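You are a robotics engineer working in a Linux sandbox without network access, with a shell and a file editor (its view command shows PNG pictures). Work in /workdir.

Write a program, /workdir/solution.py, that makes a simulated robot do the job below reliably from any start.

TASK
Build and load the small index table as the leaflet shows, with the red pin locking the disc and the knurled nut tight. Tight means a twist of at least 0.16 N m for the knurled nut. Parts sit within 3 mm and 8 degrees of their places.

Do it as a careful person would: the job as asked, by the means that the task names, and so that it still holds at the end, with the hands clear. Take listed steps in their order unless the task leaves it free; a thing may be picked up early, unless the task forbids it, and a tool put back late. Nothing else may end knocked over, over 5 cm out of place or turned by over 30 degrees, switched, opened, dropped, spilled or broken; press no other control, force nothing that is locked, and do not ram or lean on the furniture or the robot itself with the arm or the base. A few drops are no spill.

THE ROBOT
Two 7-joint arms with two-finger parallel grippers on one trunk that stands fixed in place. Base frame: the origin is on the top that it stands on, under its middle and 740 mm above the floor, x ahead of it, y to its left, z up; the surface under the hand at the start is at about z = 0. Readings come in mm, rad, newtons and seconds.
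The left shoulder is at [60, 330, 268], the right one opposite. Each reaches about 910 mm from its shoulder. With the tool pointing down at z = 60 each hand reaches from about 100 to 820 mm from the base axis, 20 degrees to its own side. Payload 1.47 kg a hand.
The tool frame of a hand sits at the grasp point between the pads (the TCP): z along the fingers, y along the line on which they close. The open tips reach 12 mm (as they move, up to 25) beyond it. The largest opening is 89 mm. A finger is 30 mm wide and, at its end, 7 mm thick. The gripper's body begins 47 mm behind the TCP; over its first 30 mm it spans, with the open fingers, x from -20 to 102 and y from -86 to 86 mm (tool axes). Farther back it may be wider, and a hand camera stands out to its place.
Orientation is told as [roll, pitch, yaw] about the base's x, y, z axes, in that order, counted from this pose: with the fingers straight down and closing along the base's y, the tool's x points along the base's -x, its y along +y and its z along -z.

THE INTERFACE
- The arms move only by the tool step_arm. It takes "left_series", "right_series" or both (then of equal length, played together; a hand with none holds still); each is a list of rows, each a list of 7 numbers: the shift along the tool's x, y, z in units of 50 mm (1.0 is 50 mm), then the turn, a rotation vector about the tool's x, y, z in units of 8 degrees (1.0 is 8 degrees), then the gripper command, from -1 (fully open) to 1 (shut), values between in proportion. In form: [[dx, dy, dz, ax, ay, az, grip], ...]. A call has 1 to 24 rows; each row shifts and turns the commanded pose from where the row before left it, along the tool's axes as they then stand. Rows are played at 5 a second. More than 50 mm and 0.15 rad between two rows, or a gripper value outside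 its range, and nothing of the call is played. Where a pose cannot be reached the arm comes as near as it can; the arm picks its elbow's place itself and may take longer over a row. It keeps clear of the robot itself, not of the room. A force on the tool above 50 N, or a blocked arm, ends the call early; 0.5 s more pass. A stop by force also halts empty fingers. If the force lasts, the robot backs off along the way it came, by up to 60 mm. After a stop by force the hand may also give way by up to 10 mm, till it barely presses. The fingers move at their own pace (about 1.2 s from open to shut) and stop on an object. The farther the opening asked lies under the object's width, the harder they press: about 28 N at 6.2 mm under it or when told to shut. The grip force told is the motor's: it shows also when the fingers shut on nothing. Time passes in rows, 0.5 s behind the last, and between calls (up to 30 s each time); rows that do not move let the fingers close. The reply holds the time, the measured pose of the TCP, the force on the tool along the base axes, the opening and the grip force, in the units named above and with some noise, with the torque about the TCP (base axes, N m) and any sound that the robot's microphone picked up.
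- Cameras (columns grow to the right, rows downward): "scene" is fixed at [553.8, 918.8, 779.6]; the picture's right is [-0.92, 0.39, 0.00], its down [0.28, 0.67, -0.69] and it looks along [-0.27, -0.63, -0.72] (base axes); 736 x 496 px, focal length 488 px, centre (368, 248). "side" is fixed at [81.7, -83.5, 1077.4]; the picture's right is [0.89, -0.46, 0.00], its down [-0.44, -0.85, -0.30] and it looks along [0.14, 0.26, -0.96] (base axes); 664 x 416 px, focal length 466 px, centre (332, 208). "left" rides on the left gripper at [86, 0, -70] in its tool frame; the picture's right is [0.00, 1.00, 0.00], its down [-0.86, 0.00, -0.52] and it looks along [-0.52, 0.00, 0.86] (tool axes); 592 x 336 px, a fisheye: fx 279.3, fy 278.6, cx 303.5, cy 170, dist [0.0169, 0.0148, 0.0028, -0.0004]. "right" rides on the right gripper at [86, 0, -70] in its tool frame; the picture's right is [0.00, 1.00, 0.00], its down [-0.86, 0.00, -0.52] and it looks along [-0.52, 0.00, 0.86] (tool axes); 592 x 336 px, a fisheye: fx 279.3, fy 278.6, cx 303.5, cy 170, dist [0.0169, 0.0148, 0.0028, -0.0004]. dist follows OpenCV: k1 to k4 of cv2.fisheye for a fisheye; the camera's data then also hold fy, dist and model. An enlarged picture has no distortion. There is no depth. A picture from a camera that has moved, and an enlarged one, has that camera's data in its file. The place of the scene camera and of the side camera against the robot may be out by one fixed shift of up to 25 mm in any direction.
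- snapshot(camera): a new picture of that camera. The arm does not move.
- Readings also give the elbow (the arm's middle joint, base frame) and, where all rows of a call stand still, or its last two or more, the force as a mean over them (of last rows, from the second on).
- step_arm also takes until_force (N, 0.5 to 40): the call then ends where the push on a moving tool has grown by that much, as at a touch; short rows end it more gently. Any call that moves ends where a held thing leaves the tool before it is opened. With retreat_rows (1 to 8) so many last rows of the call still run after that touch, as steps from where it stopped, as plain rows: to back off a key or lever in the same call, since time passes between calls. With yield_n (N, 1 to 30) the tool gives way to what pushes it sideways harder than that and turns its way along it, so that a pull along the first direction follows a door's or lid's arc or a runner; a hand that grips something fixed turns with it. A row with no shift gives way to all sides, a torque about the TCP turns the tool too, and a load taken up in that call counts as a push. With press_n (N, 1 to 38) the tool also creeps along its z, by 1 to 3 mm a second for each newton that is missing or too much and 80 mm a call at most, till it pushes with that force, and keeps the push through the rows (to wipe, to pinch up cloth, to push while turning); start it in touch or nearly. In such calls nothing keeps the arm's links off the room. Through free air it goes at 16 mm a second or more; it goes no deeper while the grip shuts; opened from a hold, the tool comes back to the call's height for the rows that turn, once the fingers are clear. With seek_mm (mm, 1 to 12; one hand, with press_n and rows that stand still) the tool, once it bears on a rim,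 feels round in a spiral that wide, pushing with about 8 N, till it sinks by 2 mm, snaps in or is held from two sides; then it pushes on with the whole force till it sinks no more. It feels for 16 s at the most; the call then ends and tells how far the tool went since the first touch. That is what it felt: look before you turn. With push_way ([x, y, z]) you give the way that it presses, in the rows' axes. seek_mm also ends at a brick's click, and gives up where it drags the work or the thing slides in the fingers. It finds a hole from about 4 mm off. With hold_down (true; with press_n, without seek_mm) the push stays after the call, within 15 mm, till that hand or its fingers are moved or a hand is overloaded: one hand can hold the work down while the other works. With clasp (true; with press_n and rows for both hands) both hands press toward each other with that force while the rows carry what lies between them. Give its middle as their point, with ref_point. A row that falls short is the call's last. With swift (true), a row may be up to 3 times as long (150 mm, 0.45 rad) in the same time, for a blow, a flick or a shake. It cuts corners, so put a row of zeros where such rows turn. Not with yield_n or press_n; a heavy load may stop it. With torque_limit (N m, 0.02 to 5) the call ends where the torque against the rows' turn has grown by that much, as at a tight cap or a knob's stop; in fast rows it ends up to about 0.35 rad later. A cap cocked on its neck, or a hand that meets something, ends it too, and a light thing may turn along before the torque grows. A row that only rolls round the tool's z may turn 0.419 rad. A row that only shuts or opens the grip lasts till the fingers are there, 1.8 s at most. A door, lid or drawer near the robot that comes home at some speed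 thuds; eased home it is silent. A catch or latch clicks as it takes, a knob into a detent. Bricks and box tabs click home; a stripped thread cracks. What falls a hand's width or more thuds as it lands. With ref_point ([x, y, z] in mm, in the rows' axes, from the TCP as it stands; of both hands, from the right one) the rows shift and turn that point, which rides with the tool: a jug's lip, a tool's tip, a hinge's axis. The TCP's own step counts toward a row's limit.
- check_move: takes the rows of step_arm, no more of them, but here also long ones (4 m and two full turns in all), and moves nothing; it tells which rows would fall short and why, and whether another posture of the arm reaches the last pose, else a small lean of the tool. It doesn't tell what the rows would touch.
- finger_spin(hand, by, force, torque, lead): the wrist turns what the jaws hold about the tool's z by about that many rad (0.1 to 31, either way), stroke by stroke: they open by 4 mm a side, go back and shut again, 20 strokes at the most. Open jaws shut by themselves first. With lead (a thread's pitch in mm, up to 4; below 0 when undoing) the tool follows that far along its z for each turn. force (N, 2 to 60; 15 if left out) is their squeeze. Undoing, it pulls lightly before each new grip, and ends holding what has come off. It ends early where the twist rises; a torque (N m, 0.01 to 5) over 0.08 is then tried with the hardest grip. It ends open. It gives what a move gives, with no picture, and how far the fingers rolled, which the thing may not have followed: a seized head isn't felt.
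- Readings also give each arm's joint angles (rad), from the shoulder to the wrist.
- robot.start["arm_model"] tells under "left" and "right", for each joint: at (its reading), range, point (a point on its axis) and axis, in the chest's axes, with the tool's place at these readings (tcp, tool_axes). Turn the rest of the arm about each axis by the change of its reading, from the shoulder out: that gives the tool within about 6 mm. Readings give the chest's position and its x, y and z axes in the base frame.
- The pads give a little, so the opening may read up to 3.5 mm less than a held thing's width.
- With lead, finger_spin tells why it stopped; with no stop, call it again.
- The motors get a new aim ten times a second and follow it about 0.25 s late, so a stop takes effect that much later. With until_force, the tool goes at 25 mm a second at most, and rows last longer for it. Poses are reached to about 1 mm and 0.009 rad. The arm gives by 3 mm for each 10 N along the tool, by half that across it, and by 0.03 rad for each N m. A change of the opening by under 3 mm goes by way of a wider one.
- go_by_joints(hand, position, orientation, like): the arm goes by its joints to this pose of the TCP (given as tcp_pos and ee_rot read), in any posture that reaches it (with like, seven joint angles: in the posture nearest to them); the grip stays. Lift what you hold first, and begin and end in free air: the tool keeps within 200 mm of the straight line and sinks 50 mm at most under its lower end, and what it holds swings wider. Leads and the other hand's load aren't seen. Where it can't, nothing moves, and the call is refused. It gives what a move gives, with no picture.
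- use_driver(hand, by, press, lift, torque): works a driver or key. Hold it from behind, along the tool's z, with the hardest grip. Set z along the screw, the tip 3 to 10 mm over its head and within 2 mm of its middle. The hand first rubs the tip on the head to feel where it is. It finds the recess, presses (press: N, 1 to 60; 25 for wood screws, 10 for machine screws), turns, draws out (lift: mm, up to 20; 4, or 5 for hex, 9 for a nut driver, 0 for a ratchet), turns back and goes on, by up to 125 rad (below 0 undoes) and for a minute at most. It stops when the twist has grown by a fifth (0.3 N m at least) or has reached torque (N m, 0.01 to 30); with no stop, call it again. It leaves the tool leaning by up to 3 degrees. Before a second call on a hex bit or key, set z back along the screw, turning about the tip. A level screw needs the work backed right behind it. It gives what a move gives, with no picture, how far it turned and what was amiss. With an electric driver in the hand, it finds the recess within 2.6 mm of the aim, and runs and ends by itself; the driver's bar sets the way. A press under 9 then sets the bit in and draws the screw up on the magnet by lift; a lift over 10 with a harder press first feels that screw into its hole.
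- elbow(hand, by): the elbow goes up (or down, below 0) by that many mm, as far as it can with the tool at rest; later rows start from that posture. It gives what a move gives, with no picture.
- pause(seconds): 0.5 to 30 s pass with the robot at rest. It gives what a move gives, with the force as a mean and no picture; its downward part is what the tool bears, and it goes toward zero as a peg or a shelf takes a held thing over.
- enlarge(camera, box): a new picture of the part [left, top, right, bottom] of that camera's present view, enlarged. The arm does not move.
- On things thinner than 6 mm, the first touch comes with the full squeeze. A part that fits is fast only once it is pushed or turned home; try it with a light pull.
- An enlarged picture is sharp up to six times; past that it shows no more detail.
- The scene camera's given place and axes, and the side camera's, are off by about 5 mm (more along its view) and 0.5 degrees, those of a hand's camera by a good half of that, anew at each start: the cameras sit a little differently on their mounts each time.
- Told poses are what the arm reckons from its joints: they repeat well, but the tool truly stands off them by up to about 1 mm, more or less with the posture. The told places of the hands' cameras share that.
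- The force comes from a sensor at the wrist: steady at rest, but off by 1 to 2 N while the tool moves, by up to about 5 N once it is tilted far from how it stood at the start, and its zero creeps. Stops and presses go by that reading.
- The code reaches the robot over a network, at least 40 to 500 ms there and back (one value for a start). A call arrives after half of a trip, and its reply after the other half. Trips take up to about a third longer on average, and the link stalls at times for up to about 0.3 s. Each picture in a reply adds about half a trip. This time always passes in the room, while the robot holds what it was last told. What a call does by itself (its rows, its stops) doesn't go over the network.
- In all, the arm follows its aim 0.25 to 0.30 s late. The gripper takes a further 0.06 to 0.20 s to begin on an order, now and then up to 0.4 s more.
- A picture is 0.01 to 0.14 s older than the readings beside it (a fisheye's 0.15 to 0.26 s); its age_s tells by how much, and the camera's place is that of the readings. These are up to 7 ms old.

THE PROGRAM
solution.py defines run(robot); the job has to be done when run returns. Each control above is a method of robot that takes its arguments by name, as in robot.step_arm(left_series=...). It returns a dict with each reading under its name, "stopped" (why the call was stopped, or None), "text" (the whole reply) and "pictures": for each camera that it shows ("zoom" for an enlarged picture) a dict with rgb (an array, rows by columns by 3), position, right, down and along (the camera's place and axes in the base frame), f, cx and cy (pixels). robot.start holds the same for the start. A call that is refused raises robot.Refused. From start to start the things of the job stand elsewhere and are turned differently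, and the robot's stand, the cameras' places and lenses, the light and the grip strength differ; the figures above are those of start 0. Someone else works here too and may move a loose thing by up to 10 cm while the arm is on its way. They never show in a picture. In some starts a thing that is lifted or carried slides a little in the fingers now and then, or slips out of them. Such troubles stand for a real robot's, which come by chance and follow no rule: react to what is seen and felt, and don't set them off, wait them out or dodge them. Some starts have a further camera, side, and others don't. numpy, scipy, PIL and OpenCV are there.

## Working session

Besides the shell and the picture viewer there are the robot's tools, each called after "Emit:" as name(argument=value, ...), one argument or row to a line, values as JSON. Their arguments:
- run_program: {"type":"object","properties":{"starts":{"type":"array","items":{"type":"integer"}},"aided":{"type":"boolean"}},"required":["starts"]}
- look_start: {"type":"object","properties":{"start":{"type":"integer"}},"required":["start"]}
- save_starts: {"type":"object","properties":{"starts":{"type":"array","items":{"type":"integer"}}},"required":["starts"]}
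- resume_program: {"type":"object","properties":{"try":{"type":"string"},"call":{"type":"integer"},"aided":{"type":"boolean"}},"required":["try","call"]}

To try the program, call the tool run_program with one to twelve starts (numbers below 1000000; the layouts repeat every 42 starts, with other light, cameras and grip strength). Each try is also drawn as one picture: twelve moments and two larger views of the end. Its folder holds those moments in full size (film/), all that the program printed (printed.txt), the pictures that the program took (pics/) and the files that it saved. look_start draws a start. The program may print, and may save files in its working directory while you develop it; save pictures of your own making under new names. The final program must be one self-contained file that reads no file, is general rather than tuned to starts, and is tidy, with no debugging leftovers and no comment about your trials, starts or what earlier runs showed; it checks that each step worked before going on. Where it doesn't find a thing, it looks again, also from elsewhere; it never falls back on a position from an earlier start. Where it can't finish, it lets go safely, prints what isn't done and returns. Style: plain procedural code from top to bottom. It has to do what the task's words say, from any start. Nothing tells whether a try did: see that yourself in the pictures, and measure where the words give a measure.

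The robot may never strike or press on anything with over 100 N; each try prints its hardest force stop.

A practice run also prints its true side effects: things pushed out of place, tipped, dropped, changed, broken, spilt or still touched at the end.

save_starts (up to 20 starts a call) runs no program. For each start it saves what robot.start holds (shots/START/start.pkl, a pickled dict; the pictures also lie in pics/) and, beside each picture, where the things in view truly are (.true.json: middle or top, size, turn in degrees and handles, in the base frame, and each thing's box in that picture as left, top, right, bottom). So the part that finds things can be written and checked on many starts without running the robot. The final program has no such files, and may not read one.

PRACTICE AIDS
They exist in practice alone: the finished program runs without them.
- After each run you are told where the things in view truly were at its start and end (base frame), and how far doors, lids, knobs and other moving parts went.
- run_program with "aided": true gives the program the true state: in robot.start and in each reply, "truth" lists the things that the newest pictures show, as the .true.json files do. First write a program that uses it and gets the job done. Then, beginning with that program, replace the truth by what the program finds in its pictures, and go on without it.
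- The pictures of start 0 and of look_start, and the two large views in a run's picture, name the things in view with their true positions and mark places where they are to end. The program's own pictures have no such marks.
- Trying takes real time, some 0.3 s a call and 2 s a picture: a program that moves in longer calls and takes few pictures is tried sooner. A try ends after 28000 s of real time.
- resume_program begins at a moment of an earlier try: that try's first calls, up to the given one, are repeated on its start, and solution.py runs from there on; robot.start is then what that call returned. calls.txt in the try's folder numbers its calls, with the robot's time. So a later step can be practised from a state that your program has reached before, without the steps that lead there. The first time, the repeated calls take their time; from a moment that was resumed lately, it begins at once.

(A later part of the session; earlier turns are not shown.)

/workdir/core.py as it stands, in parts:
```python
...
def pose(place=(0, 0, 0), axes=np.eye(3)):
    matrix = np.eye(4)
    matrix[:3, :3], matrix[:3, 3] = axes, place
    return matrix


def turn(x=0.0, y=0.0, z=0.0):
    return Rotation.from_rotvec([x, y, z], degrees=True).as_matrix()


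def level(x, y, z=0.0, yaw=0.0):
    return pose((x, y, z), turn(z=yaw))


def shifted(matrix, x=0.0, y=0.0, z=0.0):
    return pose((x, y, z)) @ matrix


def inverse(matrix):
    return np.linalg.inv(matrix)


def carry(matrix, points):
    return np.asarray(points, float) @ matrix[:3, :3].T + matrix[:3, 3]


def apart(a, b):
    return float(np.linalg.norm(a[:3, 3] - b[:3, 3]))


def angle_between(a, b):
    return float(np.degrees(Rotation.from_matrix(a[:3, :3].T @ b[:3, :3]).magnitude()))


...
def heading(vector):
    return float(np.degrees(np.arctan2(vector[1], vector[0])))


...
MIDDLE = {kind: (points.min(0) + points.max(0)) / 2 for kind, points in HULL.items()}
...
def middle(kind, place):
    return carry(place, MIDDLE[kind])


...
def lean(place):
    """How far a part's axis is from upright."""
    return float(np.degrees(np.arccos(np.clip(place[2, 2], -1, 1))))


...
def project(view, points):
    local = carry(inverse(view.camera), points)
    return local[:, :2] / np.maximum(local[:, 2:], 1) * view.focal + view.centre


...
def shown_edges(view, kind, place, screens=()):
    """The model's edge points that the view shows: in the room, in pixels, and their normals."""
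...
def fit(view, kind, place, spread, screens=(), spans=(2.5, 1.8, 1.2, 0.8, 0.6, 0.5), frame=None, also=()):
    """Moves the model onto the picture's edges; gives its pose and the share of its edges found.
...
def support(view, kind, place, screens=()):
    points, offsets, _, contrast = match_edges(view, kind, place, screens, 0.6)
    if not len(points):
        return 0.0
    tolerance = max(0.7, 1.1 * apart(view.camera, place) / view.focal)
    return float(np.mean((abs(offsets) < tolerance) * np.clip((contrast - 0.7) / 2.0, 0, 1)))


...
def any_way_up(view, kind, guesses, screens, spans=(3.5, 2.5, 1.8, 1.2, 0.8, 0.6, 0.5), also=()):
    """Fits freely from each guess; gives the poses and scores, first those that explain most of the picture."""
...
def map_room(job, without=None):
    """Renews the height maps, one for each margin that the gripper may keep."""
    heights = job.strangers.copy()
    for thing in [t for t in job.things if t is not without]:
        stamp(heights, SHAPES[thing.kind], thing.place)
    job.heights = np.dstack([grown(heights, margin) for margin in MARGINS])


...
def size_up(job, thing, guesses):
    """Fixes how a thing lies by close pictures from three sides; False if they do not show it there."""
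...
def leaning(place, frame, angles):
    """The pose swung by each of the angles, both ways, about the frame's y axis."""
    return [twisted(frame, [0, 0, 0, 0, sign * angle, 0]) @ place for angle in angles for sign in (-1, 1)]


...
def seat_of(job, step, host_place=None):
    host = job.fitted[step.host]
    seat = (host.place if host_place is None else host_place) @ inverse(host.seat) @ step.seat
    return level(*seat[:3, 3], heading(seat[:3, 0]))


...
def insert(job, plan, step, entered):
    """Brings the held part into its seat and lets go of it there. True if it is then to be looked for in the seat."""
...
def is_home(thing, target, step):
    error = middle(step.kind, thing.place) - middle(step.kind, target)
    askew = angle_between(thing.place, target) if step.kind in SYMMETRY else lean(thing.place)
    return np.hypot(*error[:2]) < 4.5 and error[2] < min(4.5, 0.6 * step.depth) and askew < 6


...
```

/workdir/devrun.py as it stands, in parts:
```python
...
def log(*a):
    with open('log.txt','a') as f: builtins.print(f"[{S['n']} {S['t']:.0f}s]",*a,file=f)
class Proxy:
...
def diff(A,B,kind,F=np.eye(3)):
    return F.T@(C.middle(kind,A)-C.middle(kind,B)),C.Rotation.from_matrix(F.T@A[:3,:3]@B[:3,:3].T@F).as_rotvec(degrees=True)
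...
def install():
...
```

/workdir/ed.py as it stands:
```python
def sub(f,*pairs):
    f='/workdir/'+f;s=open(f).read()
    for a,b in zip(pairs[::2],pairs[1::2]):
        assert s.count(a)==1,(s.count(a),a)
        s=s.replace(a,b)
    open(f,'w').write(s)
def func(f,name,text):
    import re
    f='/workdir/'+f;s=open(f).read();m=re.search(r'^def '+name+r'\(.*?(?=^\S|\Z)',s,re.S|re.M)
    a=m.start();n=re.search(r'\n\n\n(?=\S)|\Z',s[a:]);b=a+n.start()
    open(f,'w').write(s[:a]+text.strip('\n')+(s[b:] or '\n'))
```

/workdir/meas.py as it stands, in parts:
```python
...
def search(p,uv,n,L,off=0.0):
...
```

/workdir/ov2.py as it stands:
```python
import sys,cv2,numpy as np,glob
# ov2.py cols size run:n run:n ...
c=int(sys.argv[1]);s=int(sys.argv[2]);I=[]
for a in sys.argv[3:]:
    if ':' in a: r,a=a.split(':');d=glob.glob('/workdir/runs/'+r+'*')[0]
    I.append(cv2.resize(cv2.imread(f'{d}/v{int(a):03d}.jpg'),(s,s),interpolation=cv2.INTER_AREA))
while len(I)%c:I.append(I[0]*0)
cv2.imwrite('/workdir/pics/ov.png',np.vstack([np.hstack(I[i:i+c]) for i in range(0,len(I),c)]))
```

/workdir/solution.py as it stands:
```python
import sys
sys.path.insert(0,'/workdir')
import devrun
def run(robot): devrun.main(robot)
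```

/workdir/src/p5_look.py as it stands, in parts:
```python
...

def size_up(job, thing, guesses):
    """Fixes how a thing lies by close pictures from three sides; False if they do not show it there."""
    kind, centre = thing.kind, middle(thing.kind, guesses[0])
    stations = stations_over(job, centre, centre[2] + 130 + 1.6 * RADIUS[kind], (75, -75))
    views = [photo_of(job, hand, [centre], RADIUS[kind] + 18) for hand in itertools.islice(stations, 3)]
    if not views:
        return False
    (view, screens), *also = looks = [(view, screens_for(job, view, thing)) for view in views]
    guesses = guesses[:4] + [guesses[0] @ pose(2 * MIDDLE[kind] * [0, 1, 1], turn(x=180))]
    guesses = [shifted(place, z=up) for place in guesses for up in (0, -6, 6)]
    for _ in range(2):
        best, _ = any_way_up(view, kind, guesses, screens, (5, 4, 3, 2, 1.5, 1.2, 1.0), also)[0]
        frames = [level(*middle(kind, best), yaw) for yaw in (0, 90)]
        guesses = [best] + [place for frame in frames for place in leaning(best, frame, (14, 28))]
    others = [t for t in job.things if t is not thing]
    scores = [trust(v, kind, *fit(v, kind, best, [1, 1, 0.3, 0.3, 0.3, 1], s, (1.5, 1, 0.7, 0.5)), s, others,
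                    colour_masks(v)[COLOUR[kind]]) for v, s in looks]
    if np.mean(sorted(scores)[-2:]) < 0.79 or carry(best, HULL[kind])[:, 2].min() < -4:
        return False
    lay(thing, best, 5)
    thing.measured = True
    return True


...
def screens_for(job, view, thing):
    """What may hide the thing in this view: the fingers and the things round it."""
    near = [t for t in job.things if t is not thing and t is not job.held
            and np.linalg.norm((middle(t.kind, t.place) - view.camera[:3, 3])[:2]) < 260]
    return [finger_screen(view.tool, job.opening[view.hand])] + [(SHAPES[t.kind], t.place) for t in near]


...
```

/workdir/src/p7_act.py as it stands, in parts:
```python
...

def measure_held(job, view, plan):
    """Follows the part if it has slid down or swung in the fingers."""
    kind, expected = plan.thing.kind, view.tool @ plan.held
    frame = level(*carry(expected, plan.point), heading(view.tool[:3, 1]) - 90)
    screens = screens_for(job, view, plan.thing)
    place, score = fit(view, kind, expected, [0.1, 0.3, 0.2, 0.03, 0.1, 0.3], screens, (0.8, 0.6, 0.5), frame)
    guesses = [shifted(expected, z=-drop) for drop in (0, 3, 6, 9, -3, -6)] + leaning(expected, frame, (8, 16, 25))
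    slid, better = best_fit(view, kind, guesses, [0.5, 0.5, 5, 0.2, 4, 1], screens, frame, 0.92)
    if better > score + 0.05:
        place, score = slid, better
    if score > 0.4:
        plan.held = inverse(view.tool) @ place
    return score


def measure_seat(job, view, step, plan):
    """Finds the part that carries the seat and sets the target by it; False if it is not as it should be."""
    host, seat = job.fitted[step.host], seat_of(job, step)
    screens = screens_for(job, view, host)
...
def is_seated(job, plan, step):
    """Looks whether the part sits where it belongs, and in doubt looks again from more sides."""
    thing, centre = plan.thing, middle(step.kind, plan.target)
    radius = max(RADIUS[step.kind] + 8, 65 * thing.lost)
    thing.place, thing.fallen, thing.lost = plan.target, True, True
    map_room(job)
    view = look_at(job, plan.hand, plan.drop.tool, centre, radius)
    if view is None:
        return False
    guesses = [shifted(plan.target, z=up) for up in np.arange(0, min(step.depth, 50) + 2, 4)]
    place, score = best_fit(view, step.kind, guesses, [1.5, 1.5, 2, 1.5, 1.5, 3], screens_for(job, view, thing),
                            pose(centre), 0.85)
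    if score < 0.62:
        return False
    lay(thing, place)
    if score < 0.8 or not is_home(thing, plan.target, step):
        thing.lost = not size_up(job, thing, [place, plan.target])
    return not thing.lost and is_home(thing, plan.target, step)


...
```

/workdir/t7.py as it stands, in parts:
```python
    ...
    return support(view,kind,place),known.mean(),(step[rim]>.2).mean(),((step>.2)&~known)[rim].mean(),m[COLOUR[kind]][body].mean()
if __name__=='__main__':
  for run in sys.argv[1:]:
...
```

View /workdir/pics/ov.png

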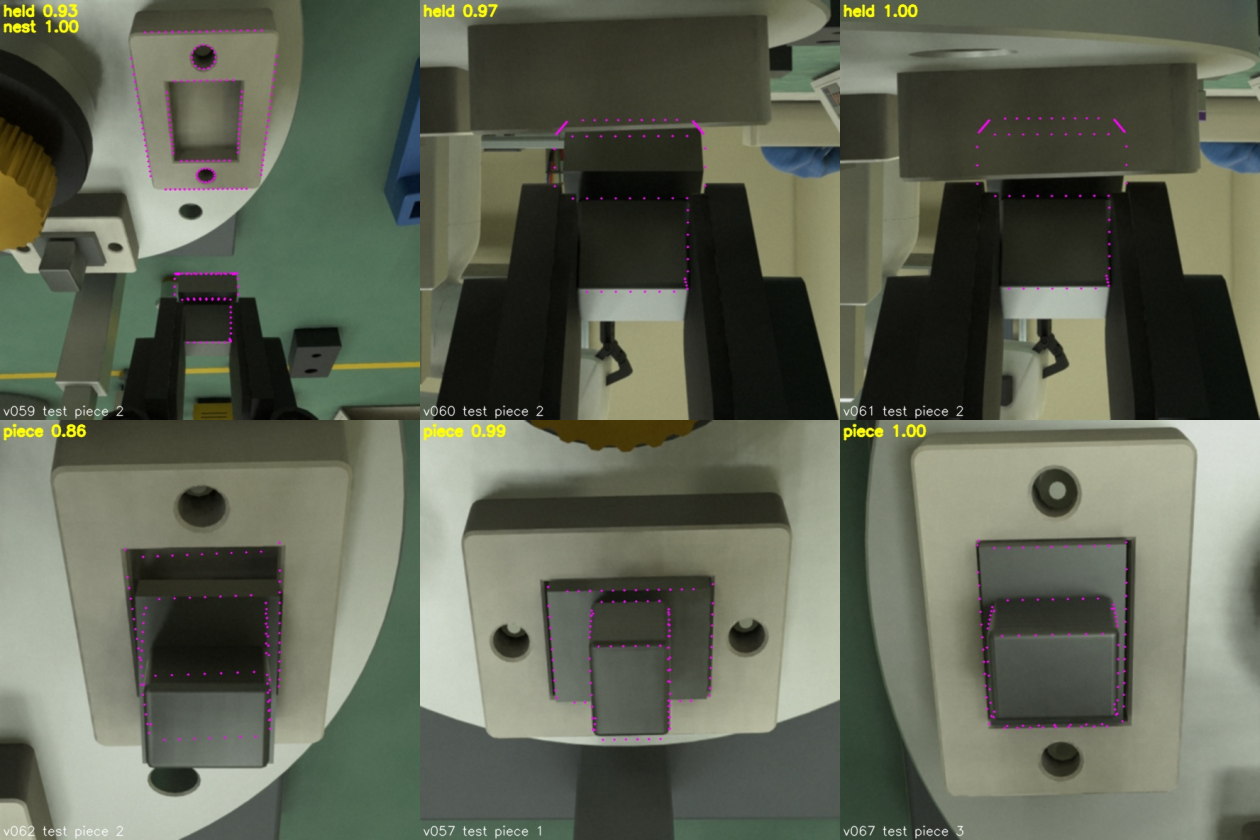

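```bash
cd /workdir && cat devrun.py; echo; cat > stat1.py <<'E'
import re,glob,sys,numpy as np,collections
S=collections.defaultdict(list)
for f in sorted(glob.glob('runs/02[345]*/log.txt')):
    step=''
    for l in open(f):
        if ' == ' in l: step=l.split(' == ')[1].strip()
        m=re.search(r'is_seated (v\d+) (\w+) ([\d.]+)',l)
        if m: S[m[2]].append((float(m[3]),f[5:-8],m[1]))
        m=re.search(r'held (v\d+) ([\d.]+) \[(.*?)\] \[(.*?)\]',l)
        if m:
            t=np.array(m[3].split(),float);r=np.array(m[4].split(),float)
            if abs(r).max()>4 and '024' not in f: print(f[5:-8],step,m[1],m[2],t,r)
for k,v in S.items():
    s=np.array([a for a,_,_ in v]);print(k,len(s),np.percentile(s,[5,10,25,50]).round(2),(s<.9).sum(),(s<.8).sum())
E
python3 stat1.py
```

```text
"""dev wrapper: logs, overlays and state snapshots round core.py"""
import sys,pickle,time,os,glob,traceback,builtins
sys.path.insert(0,'/workdir')
import core as C, numpy as np, cv2
np.set_printoptions(precision=2,suppress=True,linewidth=200)
S=dict(n=0,pic=0,t=0,t0=time.time(),step='prep')
def log(*a):
    with open('log.txt','a') as f: builtins.print(f"[{S['n']} {S['t']:.0f}s]",*a,file=f)
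class Proxy:
    def __init__(s,r): s.r=r;s.start=r.start;s.Refused=r.Refused
    def __getattr__(s,name):
        f=getattr(s.r,name)
        def g(**k):
            S['n']+=1
            try: r=f(**k)
            except s.Refused as e: log('REFUSED',name,str(e)[:200]);raise
            S['t']=r.get('time_s',S['t']) or S['t']
            if name=='check_move':
                if 'every row' not in r['text']: log('  check:',r['text'][:110].replace('\n',' '))
            elif name=='finger_spin' or 'seek_mm' in k or 'press_n' in k: log(' ',name,str(r['stopped']).split('):')[-1].split(';')[0],'|',' '.join(l.split('tool went')[-1] for l in r['text'].split('\n') if not l.startswith(('left_','right_','chest','time_s','stopped','left joints','right joints')))[:200],r[k.get('hand','left' if 'left_series' in k else 'right')+'_tcp_pos'])
            elif r.get('stopped') or 'heard' in r['text'].lower() or 'sound' in r['text'].lower():
                h='left' if 'left_series' in k else 'right';log('  stop:',str(r['stopped']).split(';')[0].replace('the force on the tool changed by as much as was asked','as much as')[:90],np.array(r[h+'_force']),'w',r[h+'_width'],' '.join(l for l in r['text'].split('\n') if 'ound' in l or 'heard' in l)[:100])
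            return r
        return g
def overlay(v,kind,P,screens,text,colour=(255,0,255),keep=True):
    if not hasattr(v,'ov'): v.ov=np.clip(v.image,0,255).astype(np.uint8);S['pic']+=1;v.name=f"v{S['pic']:03d}";v.nt=0;cv2.putText(v.ov,f"{v.name} {S['step']}",(4,585),0,.6,(255,255,255),1,cv2.LINE_AA)
    for p in C.shown_edges(v,kind,P,screens)[1]: cv2.circle(v.ov,tuple(int(round(x*16)) for x in np.clip(p,-1e4,1e4)),18,colour,-1,cv2.LINE_AA,4)
    v.nt+=1;cv2.putText(v.ov,text,(4,22*v.nt),0,.7,(255,255,0),2,cv2.LINE_AA);cv2.imwrite(v.name+'.jpg',v.ov[...,::-1])
    if keep: pickle.dump({k:(x.round().astype(np.uint8) if k=='image' else x) for k,x in vars(v).items() if k!='ov'}|dict(kind=kind,place=P,screens=screens,things=[(t.kind,t.place,t.seat is not None) for t in S['job'].things]),open(f'{v.name}_{v.nt}.pkl','wb'))
    return v.name
def wrap(name,after):
    f=getattr(C,name)
    def g(*a,**k):
        r=f(*a,**k);after(r,*a,**k);return r
    setattr(C,name,g)
def diff(A,B,kind,F=np.eye(3)):
    return F.T@(C.middle(kind,A)-C.middle(kind,B)),C.Rotation.from_matrix(F.T@A[:3,:3]@B[:3,:3].T@F).as_rotvec(degrees=True)
def caller(n=2): return sys._getframe(n+1).f_code.co_name
def where(kind,P): return f"{C.middle(kind,P).round(1)} lean {C.lean(P):.0f}"
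def install():
    C.print=lambda *a:(log('PRINT',*a))
    def bf(r,v,kind,places,spread,screens,frame,enough):
        if caller()=='measure_held': return
        log(' ',caller(),overlay(v,kind,r[0],screens,f'{kind} {r[1]:.2f}'),kind,f'{r[1]:.2f}',*diff(r[0],places[0],kind))
    wrap('best_fit',bf)
    def aw(r,v,kind,guesses,screens,*a):
        if caller()=='detect_fallen': return
        if caller()=='size_up':
            S['su']=not S.get('su')
            if S['su']: return
            for v2,s2 in a[1]: overlay(v2,kind,r[0][0],s2,'also')
        log(' ',caller(),overlay(v,kind,r[0][0],screens,f'{kind} {r[0][1]:.2f} lean {C.lean(r[0][0]):.0f}'),kind,f'{r[0][1]:.2f}',where(kind,r[0][0]))
    wrap('any_way_up',aw)
    def df(r,v,kind,others,strangers):
        name=overlay(v,kind,C.level(0,0,-9000),(),f'wide {kind}')
        for g in r: overlay(v,kind,g[0],(),where(kind,g[0]),keep=False)
        log('  wide',name,[where(kind,g[0]) for g in r])
    wrap('detect_fallen',df)
    wrap('trust',lambda r,v,k,P,s,*a:log(f'   trust {s:.2f} > {r:.2f}') if caller() in('sightings','size_up','<listcomp>') and (r<s-0.01 or caller()=='size_up') else None)
    mh=C.measure_held
    def held(job,v,plan):
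        H=plan.held;s=mh(job,v,plan);k=plan.thing.kind
        log('  held',overlay(v,k,v.tool@plan.held,[C.finger_screen(v.tool,plan.width)],f'held {s:.2f}'),f'{s:.2f}',*diff(plan.held,H,k),'w',job.reply[plan.hand+'_width']);return s
    C.measure_held=held
    mg=C.measure_grip
    def grp(job,plan):
        H=plan.held;mg(job,plan);log('  grip',*diff(plan.held,H,plan.thing.kind),'w',job.reply[plan.hand+'_width'])
    C.measure_grip=grp
    def cp(p,job,t,step):
        log(' plan',t.kind,C.middle(t.kind,t.place).round(),f'lean {C.lean(t.place):.0f}'*bool(t.fallen),'NONE' if p is None else f"{p.hand} relay={p.relay} w={p.width} pick {C.polar(p.hand,p.pick.tool)[[0,1,3,5]].round()} c={p.pick.cost:.1f} drop {C.polar(p.hand,p.drop.tool)[[0,1,3,5]].round()} c={p.drop.cost:.1f} price={p.price:.1f} held={p.held[[0,2],3].round(1)}"+(f' to {where(t.kind,p.target)}' if p.relay else ''))
        if p is None: snapshot(job,f'noplan{S["n"]}',t)
    wrap('choose_plan',cp)
    wrap('sink',lambda r,job,h,tool,extra=0,**k:log(f'  sink to {extra} left {r:.1f} xy',(C.told_pose(job.reply,h)-tool)[:2,3],'F',np.array(job.reply[h+'_force'])))
    wrap('move',lambda r,job,h,poses,*a,**k:None if r or k else log('  MOVE SHORT',h,C.polar(h,poses[-1]).round(),C.polar(h,job.aim[h]).round(),np.array(job.reply[h+'_joint angles']),job.reply['stopped']))
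    wrap('calibrate',lambda r,job,h:log('cal',h,(job.mount[h]-C.MOUNT)[:3,3],C.Rotation.from_matrix(C.MOUNT[:3,:3].T@job.mount[h][:3,:3]).as_rotvec(degrees=True)))
    def ts(r,job,views):
        log('stock',' '.join(f'{t.kind}({t.place[0,3]:.0f},{t.place[1,3]:.0f})' for t in job.things if t.seat is None),'MISSING',[k for k,c in C.COUNT.items() if sum(t.kind==k for t in job.things)<c])
        pickle.dump([C.SimpleNamespace(**{**vars(v),'image':v.image.round().astype(np.uint8)}) for v in views],open(f"survey{S['n']}.pkl",'wb'))
    wrap('take_stock',ts)
    def det(r,v,kinds):
        if caller() in('sightings','find_base_again'):
            log('  wide',overlay(v,'bush',C.level(0,0,-900),(),str(kinds)),[(round(s,2),k,P[:3,3].round()) for s,k,P in C.best_guesses(r)])
    wrap('detect',det)
    for n in('take','insert','is_seated','look_again','size_up'): wrap(n,lambda r,*a,n=n,**k:None if r else log(' FAIL',n))
    at=C.attempt
    def attempt(job,st):
        k=[s.name for s in C.STEPS].index(st.name);S['step']=st.name;S['tries']=S.get('tries',0)+1
        log(f'== {k} {st.name}');snapshot(job,f'state{k}_{S["n"]}')
        if k>=S['upto']: raise RuntimeError('upto')
        return at(job,st)
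    C.attempt=attempt
def snapshot(job,name,extra=None):
    pickle.dump((C.SimpleNamespace(**{a:b for a,b in vars(job).items() if a not in('robot','heights')}),extra,S['n']),open(name+'.pkl','wb'))
def inject(kinds,rng,over=0.6):
    """practice of the recovery only: lets the part go somewhere on its way"""
    tr=C.travel;left=list(kinds)
    def travel(job,hand,goal,load=None):
        if job.held and job.held.kind in left and load is not None and caller(1)=='look_at' and not job.held.fallen:
            left.remove(job.held.kind)
            P=C.sweep(hand,job.aim[hand],goal);b=job.fitted['base'].place[:2,3]
            d=np.array([np.linalg.norm(p[:2,3]-b) for p in P]);near=np.nonzero(d<115)[0]
            k=rng.choice(near) if len(near) and rng.random()<over else rng.integers(len(P))
            floor=max(p[2,3]+C.headroom(job,hand,p,job.opening[hand],load) for p in P[max(0,k-1):k+2])
            tr(job,hand,C.shifted(P[k],z=max(0,floor-P[k][2,3])),load)
            w=job.opening[hand];C.set_fingers(job,hand,min(88,w+9));job.opening[hand],job.grip[hand]=w,1.0;C.stand(job,hand,3)
            log('INJECTED drop',job.held.kind,job.aim[hand][:3,3].round(),'base',b.round());return False
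        return tr(job,hand,goal,load)
    C.travel=travel
def main(robot,resume=None,upto=99,drops=None):
    install();robot=Proxy(robot);S['upto']=upto
    rng=np.random.default_rng(int(abs(robot.start['left_tcp_pos'][0]*1000+robot.start['right_tcp_pos'][1]*10)))
    if drops: inject(drops(rng) if callable(drops) else drops,rng)
    try:
        if resume:
            job,_,S['n']=pickle.load(open(resume,'rb'));job.robot=robot;C.map_room(job);S['job']=job
        else: job=S['job']=C.new_job(robot);C.prepare(job)
        C.build(job);C.clear_hands(job)
    except Exception: log(traceback.format_exc());print(traceback.format_exc()[-100:])
    done=len(C.STEPS)-len(C.steps_left(job))
    print('done',done,'tries',S.get('tries'),'real',round(time.time()-S['t0']));log('END done',done)

023_start53 6 hub cover v032 0.98 [ 0.09  0.02 -0.93] [-0.04 -7.38 -0.12]
025_start129 11 nest block 4 v055 0.98 [-0.14  0.04  1.58] [-0.01 -5.68  0.15]
025_start131 13 test piece 2 v059 0.93 [ 5.05 -0.31  0.61] [-0.08 33.85 -0.61]
025_start131 13 test piece 2 v060 0.97 [ 0.49 -0.01 -0.5 ] [-0.11  5.62 -0.09]
025_start133 9 nest block 2 v053 1.00 [ 0.64 -0.02  1.01] [-0.03  5.32 -0.06]
025_start133 11 nest block 4 v059 1.00 [-0.04  0.03  1.49] [-0.02  4.85 -0.1 ]
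025_start133 15 test piece 4 v075 0.97 [ 1.41 -0.04 -1.05] [ 0.05 10.1   0.14]
025_start134 2 lock bush v012 0.97 [ 0.65 -0.02 -1.75] [-0.02  7.05 -0.09]
025_start140 10 nest block 3 v045 1.00 [ 5.88 -0.15  4.16] [ 0.18 22.77  0.75]
block 37 [0.94 1.   1.   1.  ] 2 2
bearing 36 [0.96 0.98 0.99 1.  ] 0 0
bush 34 [0.99 0.99 1.   1.  ] 0 0
spacer 33 [0.98 0.98 0.99 0.99] 0 0
disc 35 [0.95 0.96 0.96 0.97] 0 0
pin 33 [0.94 0.94 0.96 0.98] 0 0
cover 32 [0.98 0.99 1.   1.  ] 0 0
nut 32 [0.93 0.94 0.96 0.97] 0 0
nest 124 [0.99 1.   1.   1.  ] 0 0
piece 122 [0.89 0.93 0.97 0.99] 7 2
arm 28 [0.93 0.95 0.96 0.99] 0 0
sensor 28 [0.97 1.   1.   1.  ] 1 1
```

```bash
cd /workdir && grep -h "is_seated v" runs/02[345]*/log.txt /dev/null -H | awk '{for(i=1;i<=NF;i++) if($i=="is_seated" && $(i+3)<0.95) print}' | sed -e 's/runs.//' -e 's/.log.txt:\[[^]]*\] *is_seated//' | cut -c1-110; grep -h " held v" runs/02[35]*/log.txt | awk '{print $5}' | sort | uniq -c | head -40 | tr '\n' ';'; sed -n '/== 10 nest block 3/,/== 11/p' runs/025_start140/log.txt | cut -c1-170; python3 ov2.py 3 420 025_start140:45 46 025_start133:75 76 025_start134:12 13
```

```text
023_start42 v043 nut 0.92 [-0.33 -0.3  -0.72] [-0.62  0.15 -0.01]
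023_start42 v059 piece 0.90 [ 0.   -1.42  2.48] [-1.02  0.89  0.17]
023_start48 v038 pin 0.94 [ 1.51 -0.08  0.37] [-0.09  0.3   0.  ]
023_start48 v066 piece 0.86 [ 0.12 -1.11  0.87] [-1.19  0.06 -0.23]
023_start49 v063 piece 0.94 [-0.42 -0.48  2.5 ] [-0.64 -1.18  0.96]
023_start49 v071 arm 0.94 [ 0.1  -0.16 -0.39] [ 1.    0.81 -0.  ]
023_start50 v046 pin 0.93 [-0.7   1.12 -0.8 ] [-0.25 -0.    0.  ]
023_start53 v066 piece 0.89 [-0.21 -0.16  4.9 ] [ 0.21 -0.61 -1.21]
023_start53 v072 piece 0.93 [-0.68 -0.36  2.  ] [ 0.42 -0.53 -0.79]
023_start53 v075 piece 0.93 [0.51 0.51 1.95] [ 1.26 -0.95  0.43]
023_start54 v082 piece 0.77 [1.44 1.29 2.98] [ 0.65 -0.51 -2.  ]
023_start61 v041 pin 0.94 [ 0.4   1.22 -0.33] [-0.3   0.07 -0.  ]
024_start101 v100 piece 0.87 [0.67 1.85 1.25] [ 0.02 -0.39  0.1 ]
024_start101 v205 piece 0.56 [ 1.35 -1.58  4.86] [ 0.32 -0.28 -1.02]
024_start102 v013 block 0.63 [ 0.78  0.24 -1.42] [-0.09 -0.18  0.23]
024_start102 v157 piece 0.92 [ 0.95 -2.83  1.32] [0.15 0.58 0.27]
024_start103 v019 block 0.69 [ 0.21 -0.26  1.87] [-0.94  0.07 -0.33]
024_start87 v063 spacer 0.94 [ 0.03 -0.61 -0.89] [ 0.63  0.28 -0.  ]
024_start88 v044 pin 0.94 [-0.69  1.02 -0.65] [-0.35 -0.44 -0.  ]
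024_start89 v104 piece 0.94 [0.14 1.1  1.3 ] [ 0.1  -0.6   0.52]
024_start89 v141 sensor 0.72 [ 0.29 -1.73 11.55] [0.87 0.23 0.  ]
024_start94 v082 nut 0.90 [-0.29  0.07  0.95] [ 0.02  0.02 -0.  ]
024_start97 v158 arm 0.93 [-0.43  0.15 -0.39] [ 0.34 -1.65  0.04]
025_start127 v079 piece 0.93 [0.89 1.06 1.49] [ 0.32 -1.63  0.07]
025_start129 v042 nut 0.94 [ 0.8  -0.15 -1.8 ] [-0.34  0.07 -0.  ]
025_start129 v064 piece 0.93 [0.49 1.53 1.75] [ 0.08 -0.44  3.25]
025_start131 v038 nut 0.94 [-0.51  0.06  0.04] [-0.52  0.18 -0.01]
025_start131 v062 piece 0.86 [0.47 1.45 1.27] [ 0.09 -0.13  1.83]
025_start132 v027 disc 0.94 [ 0.08 -0.32  0.19] [0.17 0.07 0.21]
025_start132 v036 pin 0.94 [ 0.7  -0.37 -0.45] [-0.11  0.12 -0.  ]
025_start132 v043 nut 0.94 [ 0.   -0.14  0.8 ] [-0.09  0.27 -0.  ]
025_start132 v059 piece 0.89 [-0.15 -1.04  1.36] [-1.3   0.46  0.29]
025_start133 v065 piece 0.92 [ 0.97 -0.21  0.64] [0.2  0.81 0.44]
025_start133 v068 piece 0.93 [1.47 0.6  2.71] [ 0.12 -0.88  0.42]
025_start133 v082 arm 0.93 [ 0.09 -0.09 -0.58] [ 1.09  0.71 -0.04]
025_start134 v032 pin 0.94 [-0.43  0.23 -1.39] [-0.29  0.13  0.  ]
025_start140 v033 nut 0.94 [-0.2   0.11  0.14] [0.26 0.17 0.  ]
025_start140 v056 piece 0.93 [1.   0.41 0.15] [-0.21  0.2   1.06]
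025_start140 v061 piece 0.94 [0.08 2.03 1.88] [ 0.17 -0.01  2.53]
025_start142 v066 piece 0.90 [1.   0.32 2.21] [ 0.1  -0.42 -2.74]
025_start144 v108 piece 0.92 [1.56 0.42 2.1 ] [-0.66 -0.2   0.32]
025_start145 v046 piece 0.93 [1.83 0.95 3.48] [ 0.88  0.33 -1.62]
      1 0.69;      1 0.86;      1 0.88;      3 0.89;      2 0.90;      4 0.91;      6 0.92;     14 0.93;     28 0.94;     44 0.95;     47 0.96;     85 0.97;     91 0.98;    109 0.99;    321 1.00;[348 835s] == 10 nest block 3
[349 835s]   check: right hand would fall short: row 22, 23 (row 22: the arm would meet the robot's body; short by 6.0 mm and 0.0 
[350 835s]   check: right hand would fall short: row 22, 23 (row 22: the arm would meet the robot's body; short by 8.0 mm and 0.0 
[353 835s]  plan nest [ 159. -372.    7.]  right relay=False w=50 pick [126. -17. 212. -32.] c=1.8 drop [414.  54. 216. -32.] c=0.0 price=8.8 held=[-2.9 36.7]
[354 835s]   check: right hand would fall short: row 22 (row 22: the arm would meet the robot's body; short by 19.0 mm and 0.0 rad
[357 842s]   take v044 nest 1.00 [0.89 0.27 0.08] [-0.    0.    0.07]
[359 848s]   sink to 0 left -0.2 xy [-1.39 -0.13] F [ 0.7 -0.1  0.1]
[361 850s]   grip [-1.66  0.22 -1.8 ] [ 0.   -0.   -0.34] w 50.0
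[366 859s]   held v045 1.00 [ 5.88 -0.15  4.16] [ 0.18 22.77  0.75] w 50.0
[366 859s]   measure_seat v045 disc 0.97 [0.   0.7  0.32] [-0.    0.    0.21]
[368 865s]   sink to 16 left 15.4 xy [-0.34  0.68] F [ 0.5  0.2 -0.3]
[369 868s]   stop: stopped in row 13 (right hand): as much as [-0.2  0.5  1.9] w 50.0 
[369 868s]   sink to -2 left 0.4 xy [-0.14  0.88] F [-0.2  0.5  1.9]
[374 874s]   is_seated v046 nest 1.00 [ 0.64 -0.38  0.06] [-0.44  0.18 -0.11]
[374 874s] PRINT Fitted: nest block 3
[374 874s] == 11 nest block 4
```

View /workdir/pics/ov.png

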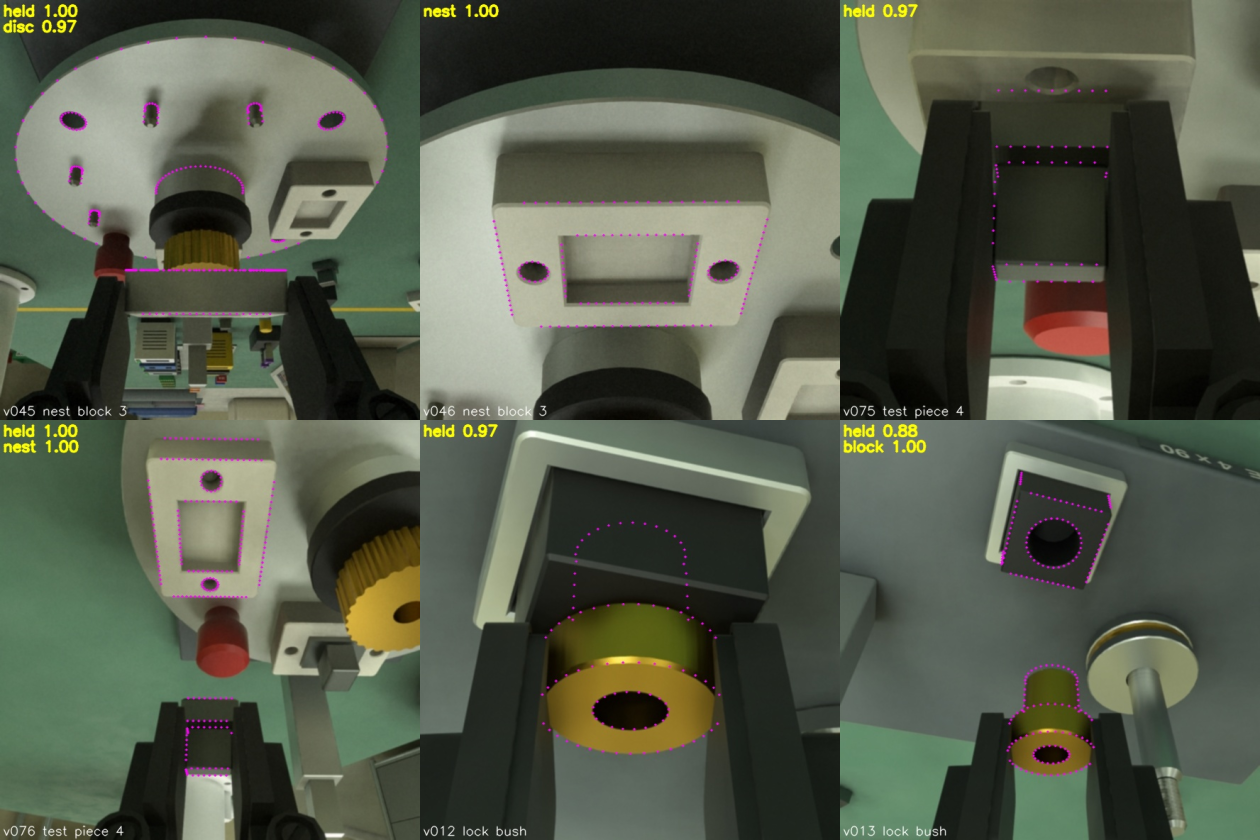

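```bash
cd /workdir && cat > t15.py <<'E'
import pickle,sys,numpy as np,cv2,core as C
from types import SimpleNamespace as N
np.set_printoptions(precision=2,suppress=True)
def load(f):
    d=pickle.load(open(f,'rb'));v=N(**d);v.image=v.image.astype(np.float32);return v
def draw(v,kind,P,sc,txt,gain=1):
    im=np.clip(v.image*gain,0,255).astype(np.uint8)
    for p in C.shown_edges(v,kind,P,sc)[1]: cv2.circle(im,tuple(int(round(x*16)) for x in p),14,(255,0,255),-1,cv2.LINE_AA,4)
    c=C.project(v,C.middle(kind,P)[None])[0].astype(int);im=np.pad(im,((90,90),(90,90),(0,0)))[c[1]:c[1]+180,c[0]:c[0]+180];im=cv2.resize(im,(420,420),interpolation=cv2.INTER_CUBIC)
    cv2.putText(im,txt,(4,22),0,.7,(255,255,0),2);return im
if __name__=='__main__':
    v=load('runs/025_start131/v059_1.pkl');k='piece'
    H=C.inverse(v.tool)@v.place
    # undo the swing
    R=C.turn(-0.08,33.85,-0.61).T@H[:3,:3];m=C.middle(k,H)-[5.05,-0.31,0.61];H0=C.pose(m,R)@C.pose(-C.MIDDLE[k])
    exp=v.tool@H0;frame=C.level(*C.carry(exp,(0,0,15)),C.heading(v.tool[:3,1])-90);I=[]
    p,s=C.fit(v,k,exp,[0.1,0.3,0.2,0.03,0.1,0.3],v.screens,(0.8,0.6,0.5),frame);print(s,len(C.shown_edges(v,k,p,v.screens)[0]));I.append(draw(v,k,p,v.screens,f'{s:.2f}',2))
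    for g in [C.shifted(exp,z=-d) for d in (0,3,6,9,-3,-6)]+C.leaning(exp,frame,(8,16,25)):
        p,s=C.fit(v,k,g,[0.5,0.5,5,0.2,4,1],v.screens,frame=frame);print(round(s,2),len(C.shown_edges(v,k,p,v.screens)[0]),C.middle(k,p)-C.middle(k,exp),round(C.angle_between(p,exp)))
        I.append(draw(v,k,p,v.screens,f'{s:.2f} {C.angle_between(p,exp):.0f}',2))
    I=[I[i] for i in (0,1,2,3,7,8)]
    cv2.imwrite('pics/ov.png',np.vstack([np.hstack(I[:3]),np.hstack(I[3:])])[...,::-1])
E
python3 t15.py
```

```text
0.8608250617980957 56
0.83 56 [ 0.02 -0.42  0.74] 5
0.62 76 [-0.26 -0.26 -4.28] 0
0.66 83 [-0.28 -0.54 -6.68] 4
0.62 84 [-0.31 -0.78 -6.98] 3
0.81 62 [ 0.44 -0.04  4.15] 2
0.73 63 [0.26 0.12 5.45] 4
0.85 57 [ 0.06 -0.46  0.97] 7
0.79 56 [-0.    0.08 -0.23] 2
0.87 59 [ 0.06 -0.5   1.19] 9
0.91 64 [-0.28  0.81  0.32] 10
0.52 53 [-0.2  -1.29  2.66] 23
0.62 51 [-0.03  1.31  1.41] 19
```

View /workdir/pics/ov.png

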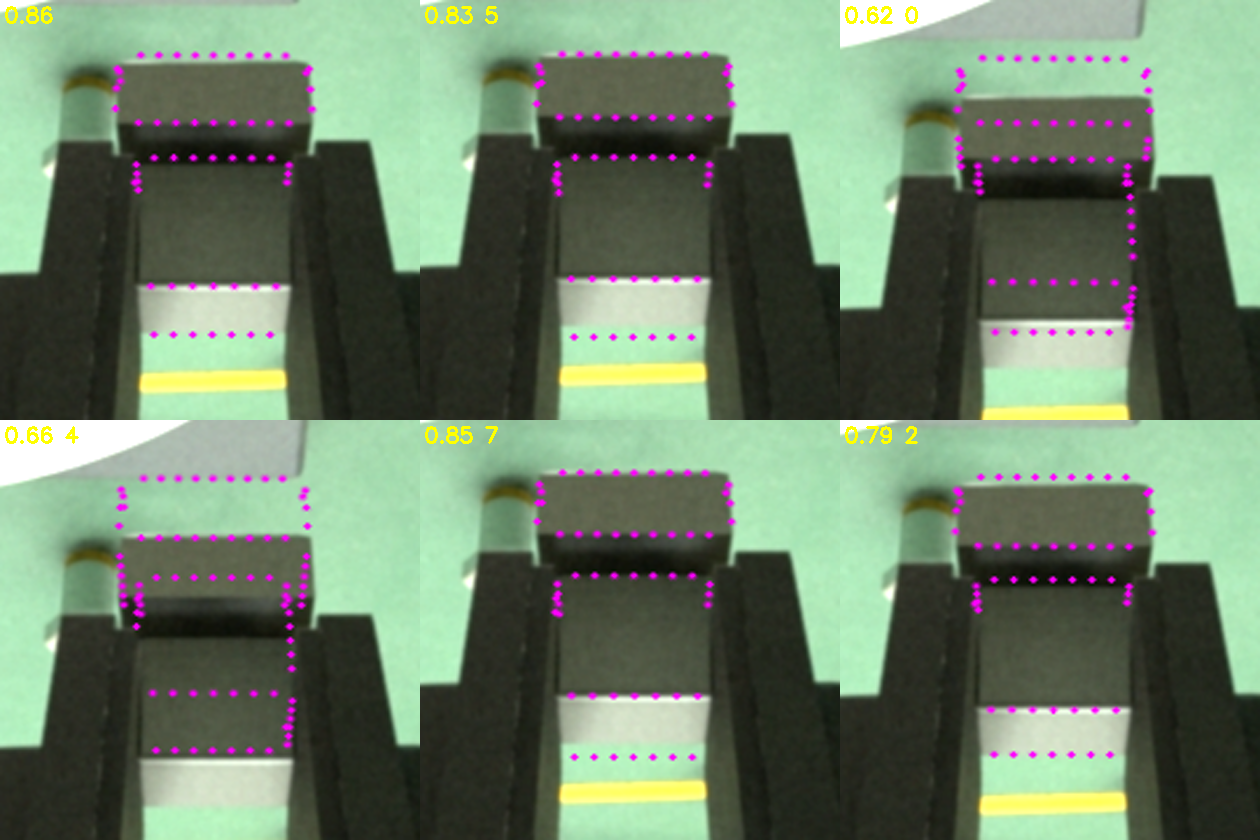

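```bash
cd /workdir && cat ed.py && cat > sol_x.py <<'E'
import sys,pickle
sys.path.insert(0,'/workdir')
import devrun as D, core as C, numpy as np, glob, os
def run(robot):
    D.install();robot=D.Proxy(robot)
    job,_,D.S['n']=pickle.load(open(open('/workdir/resume.txt').read().strip(),'rb'));job.robot=robot;C.map_room(job);D.S['job']=job
    for step in C.STEPS:
        if step.kind=='piece' and step.name in job.fitted:
            t=job.fitted[step.name];P=t.place;seat=C.seat_of(job,step)
            ok=C.size_up(job,t,[P]);D.log(step.name,ok,C.is_home(t,seat,step),*D.diff(t.place,seat,'piece'));t.place=P
E
cp sol_x.py solution.py; ls runs/025_start131/state16*; echo /workdir/runs/025_start131/state16_480.pkl > resume.txt
```

```text
def sub(f,*pairs):
    f='/workdir/'+f;s=open(f).read()
    for a,b in zip(pairs[::2],pairs[1::2]):
        assert s.count(a)==1,(s.count(a),a)
        s=s.replace(a,b)
    open(f,'w').write(s)
def func(f,name,text):
    import re
    f='/workdir/'+f;s=open(f).read();m=re.search(r'^def '+name+r'\(.*?(?=^\S|\Z)',s,re.S|re.M)
    a=m.start();n=re.search(r'\n\n\n(?=\S)|\Z',s[a:]);b=a+n.start()
    open(f,'w').write(s[:a]+text.strip('\n')+(s[b:] or '\n'))
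runs/025_start131/state16_480.pkl
```

Emit:
resume_program(
  try="025_start131",
  call=480,
)

```text
start 131: the program ran to its end; ended at 1163 s after 43 calls; force stops 0; side effects: none; picture: runs/026_start131/film.png
truly, at the start (base frame, mm): index table base middle [263.0, 457.0, 66.0], turned -95.0 degrees; thrust bearing middle [393.0, 559.0, 7.0], turned 65.0 degrees; spindle spacer middle [494.0, 870.0, 8.0], turned -36.0 degrees; lock block middle [385.0, 853.0, 10.0], turned -133.0 degrees; lock bush middle [126.0, 891.0, 11.0], turned 163.0 degrees; index disc middle [342.0, 700.0, 11.0], turned -80.0 degrees; hub cover middle [178.0, 826.0, 5.0], turned 163.0 degrees; nest block middle [84.0, 130.0, 7.0], turned 101.0 degrees; test piece middle [202.0, 106.0, 11.0], turned -32.0 degrees; nest block middle [346.0, 299.0, 7.0], turned 179.0 degrees; test piece middle [115.0, 527.0, 11.0], turned 162.0 degrees; nest block middle [194.0, 242.0, 7.0], turned 20.0 degrees; test piece middle [115.0, 205.0, 11.0], turned -44.0 degrees; nest block middle [29.0, 437.0, 7.0], turned -179.0 degrees; test piece middle [328.0, 120.0, 11.0], turned 179.0 degrees; sensor arm middle [423.0, 415.0, 13.0], turned -85.0 degrees
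truly, at the end (base frame, mm): index table base middle [263.0, 457.0, 66.0], turned -95.0 degrees; thrust bearing middle [265.0, 478.0, 22.0], turned 55.0 degrees; spindle spacer middle [265.0, 477.0, 37.0], turned 49.0 degrees; lock block middle [211.0, 432.0, 25.0], turned -5.0 degrees; lock bush middle [212.0, 432.0, 32.0], turned 48.0 degrees; index disc middle [265.0, 477.0, 56.0], turned -6.0 degrees; hub cover middle [265.0, 477.0, 72.0], turned 66.0 degrees; nest block middle [210.0, 483.0, 59.0], turned 84.0 degrees; test piece middle [210.0, 483.0, 71.0], turned 85.0 degrees; nest block middle [260.0, 421.0, 59.0], turned -6.0 degrees; test piece middle [260.0, 421.0, 71.0], turned 174.0 degrees; nest block middle [322.0, 471.0, 60.0], turned 84.0 degrees; test piece middle [322.0, 468.0, 74.0], turned 84.0 degrees; nest block middle [271.0, 533.0, 60.0], turned 175.0 degrees; test piece middle [272.0, 533.0, 71.0], turned 175.0 degrees; sensor arm middle [423.0, 415.0, 13.0], turned -85.0 degrees
```

```bash
cd /workdir && cat runs/026_start131/log.txt | cut -c1-200; python3 ov2.py 3 380 026_start131:1 2 3 4 5 6
```

```text
[490 1096s]   size_up v003 piece 0.92 [261.7 421.2  71.8] lean 1
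[490 1096s]    trust 0.88 > 0.78
[490 1096s]    trust 1.00 > 0.93
[490 1096s]    trust 0.99 > 0.92
[490 1096s] test piece 1 True True [-0.26  0.78  0.8 ] [ 0.    0.   -0.05]
[501 1119s]   size_up v006 piece 0.81 [323.8 468.4  67.4] lean 166
[501 1119s]    trust 0.68 > 0.39
[501 1119s]    trust 0.91 > 0.87
[501 1119s]    trust 0.88 > 0.83
[501 1119s] test piece 2 True False [ 0.78 -2.46 -3.62] [ -20.35 -164.82   -1.18]
[512 1140s]   size_up v009 piece 0.92 [273.3 534.3  71.7] lean 0
[512 1140s]    trust 0.95 > 0.94
[512 1140s]    trust 0.99 > 0.98
[512 1140s]    trust 0.98 > 0.98
[512 1140s] test piece 3 True True [0.64 2.45 0.71] [ 0.    0.   -1.85]
[523 1163s]   size_up v012 piece 0.95 [212.1 484.2  71.9] lean 1
[523 1163s]    trust 1.00 > 1.00
[523 1163s]    trust 0.96 > 0.95
[523 1163s]    trust 1.00 > 1.00
[523 1163s] test piece 4 True True [0.53 2.69 0.88] [ 0.    0.   -0.79]
```

View /workdir/pics/ov.png

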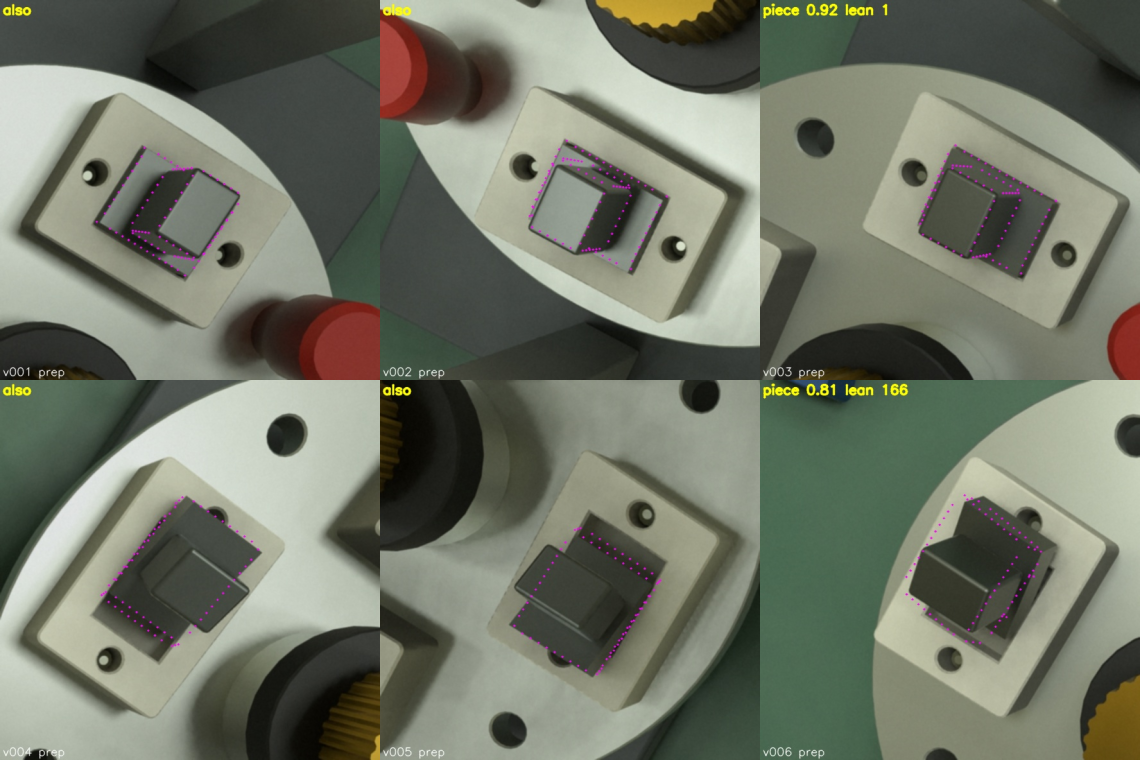

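```bash
cd /workdir && cat > e.py <<'E'
from ed import *
sub('src/p5_look.py','''    guesses = guesses[:4] + [guesses[0] @ pose(2 * MIDDLE[kind] * [0, 1, 1], turn(x=180))]
    guesses = [shifted(place, z=up) for place in guesses for up in (0, -6, 6)]
    for _ in range(2):
        best, _ = any_way_up(view, kind, guesses, screens, (5, 4, 3, 2, 1.5, 1.2, 1.0), also)[0]
        frames = [level(*middle(kind, best), yaw) for yaw in (0, 90)]
        guesses = [best] + [place for frame in frames for place in leaning(best, frame, (14, 28))]
    others =''','''    best = pose_in_views(looks, kind, guesses)
    others =''','''    (view, screens), *also = looks = [(view, screens_for(job, view, thing)) for view in views]
''','''    looks = [(view, screens_for(job, view, thing)) for view in views]
''','''def size_up(job''','''def pose_in_views(looks, kind, guesses):
    """The pose that best suits several pictures: one of the guesses or the first turned over, maybe leaning."""
    (view, screens), *also = looks

    def best_of(places):
        return any_way_up(view, kind, places, screens, (5, 4, 3, 2, 1.5, 1.2, 1.0), also)[0][0]

    finalists = []
    for family in (guesses[:4], [guesses[0] @ pose(2 * MIDDLE[kind] * [0, 1, 1], turn(x=180))]):
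        best = best_of([shifted(place, z=up) for place in family for up in (0, -6, 6)])
        frames = [level(*middle(kind, best), heading(best[:3, 0]) + yaw) for yaw in (0, 90)]
        finalists += [best] + [place for frame in frames for place in leaning(best, frame, (14, 28))]
    return best_of(finalists)


def size_up(job''')
func('src/p7_act.py','measure_held','''
def measure_held(job, view, plan):
    """Follows the part if it has slid down or swung in the fingers. The farther it has swung, the plainer that must be."""
    kind, expected = plan.thing.kind, view.tool @ plan.held
    frame = level(*carry(expected, plan.point), heading(view.tool[:3, 1]) - 90)
    screens = screens_for(job, view, plan.thing)
    place, score = fit(view, kind, expected, [0.1, 0.3, 0.2, 0.03, 0.1, 0.3], screens, (0.8, 0.6, 0.5), frame)
    for guess in [shifted(expected, z=-drop) for drop in (0, 3, 6, 9, -3, -6)] + leaning(expected, frame, (8, 16, 25)):
        moved, share = fit(view, kind, guess, [0.5, 0.5, 5, 0.2, 4, 1], screens, frame=frame)
        share -= 0.05 + 0.004 * max(0, angle_between(moved, expected) - 5)
        if share > score:
            place, score = moved, share
        if score > 0.88:
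            break
    if score > 0.4:
        plan.held = inverse(view.tool) @ place
    return score
''')
sub('src/p7_act.py','if score < 0.8 or not is_home(thing, plan.target, step):','if score < 0.93 or not is_home(thing, plan.target, step):')
E
python3 e.py && python3 build.py && cat > t16.py <<'E'
from t15 import *
import time
for ns in ((6,4,5),(3,1,2)):
    V=[load(f'runs/026_start131/v{n:03d}_1.pkl') for n in ns]
    g=min((P for k,P,s in V[0].things if k=='piece'),key=lambda P:C.apart(P,V[0].place))
    t=time.time();P=C.pose_in_views([(v,v.screens) for v in V],'piece',[g]);print(C.middle('piece',P),C.lean(P),[round(C.support(v,'piece',P,v.screens),2) for v in V],time.time()-t)
E
OMP_NUM_THREADS=1 python3 t16.py
```

```text
[323.72 468.34  67.31] 165.2920926083039 [0.71, 0.89, 0.87] 1.7379016876220703
[261.71 421.19  71.8 ] 1.1458870723509271 [0.9, 1.0, 0.86] 1.748521327972412
```

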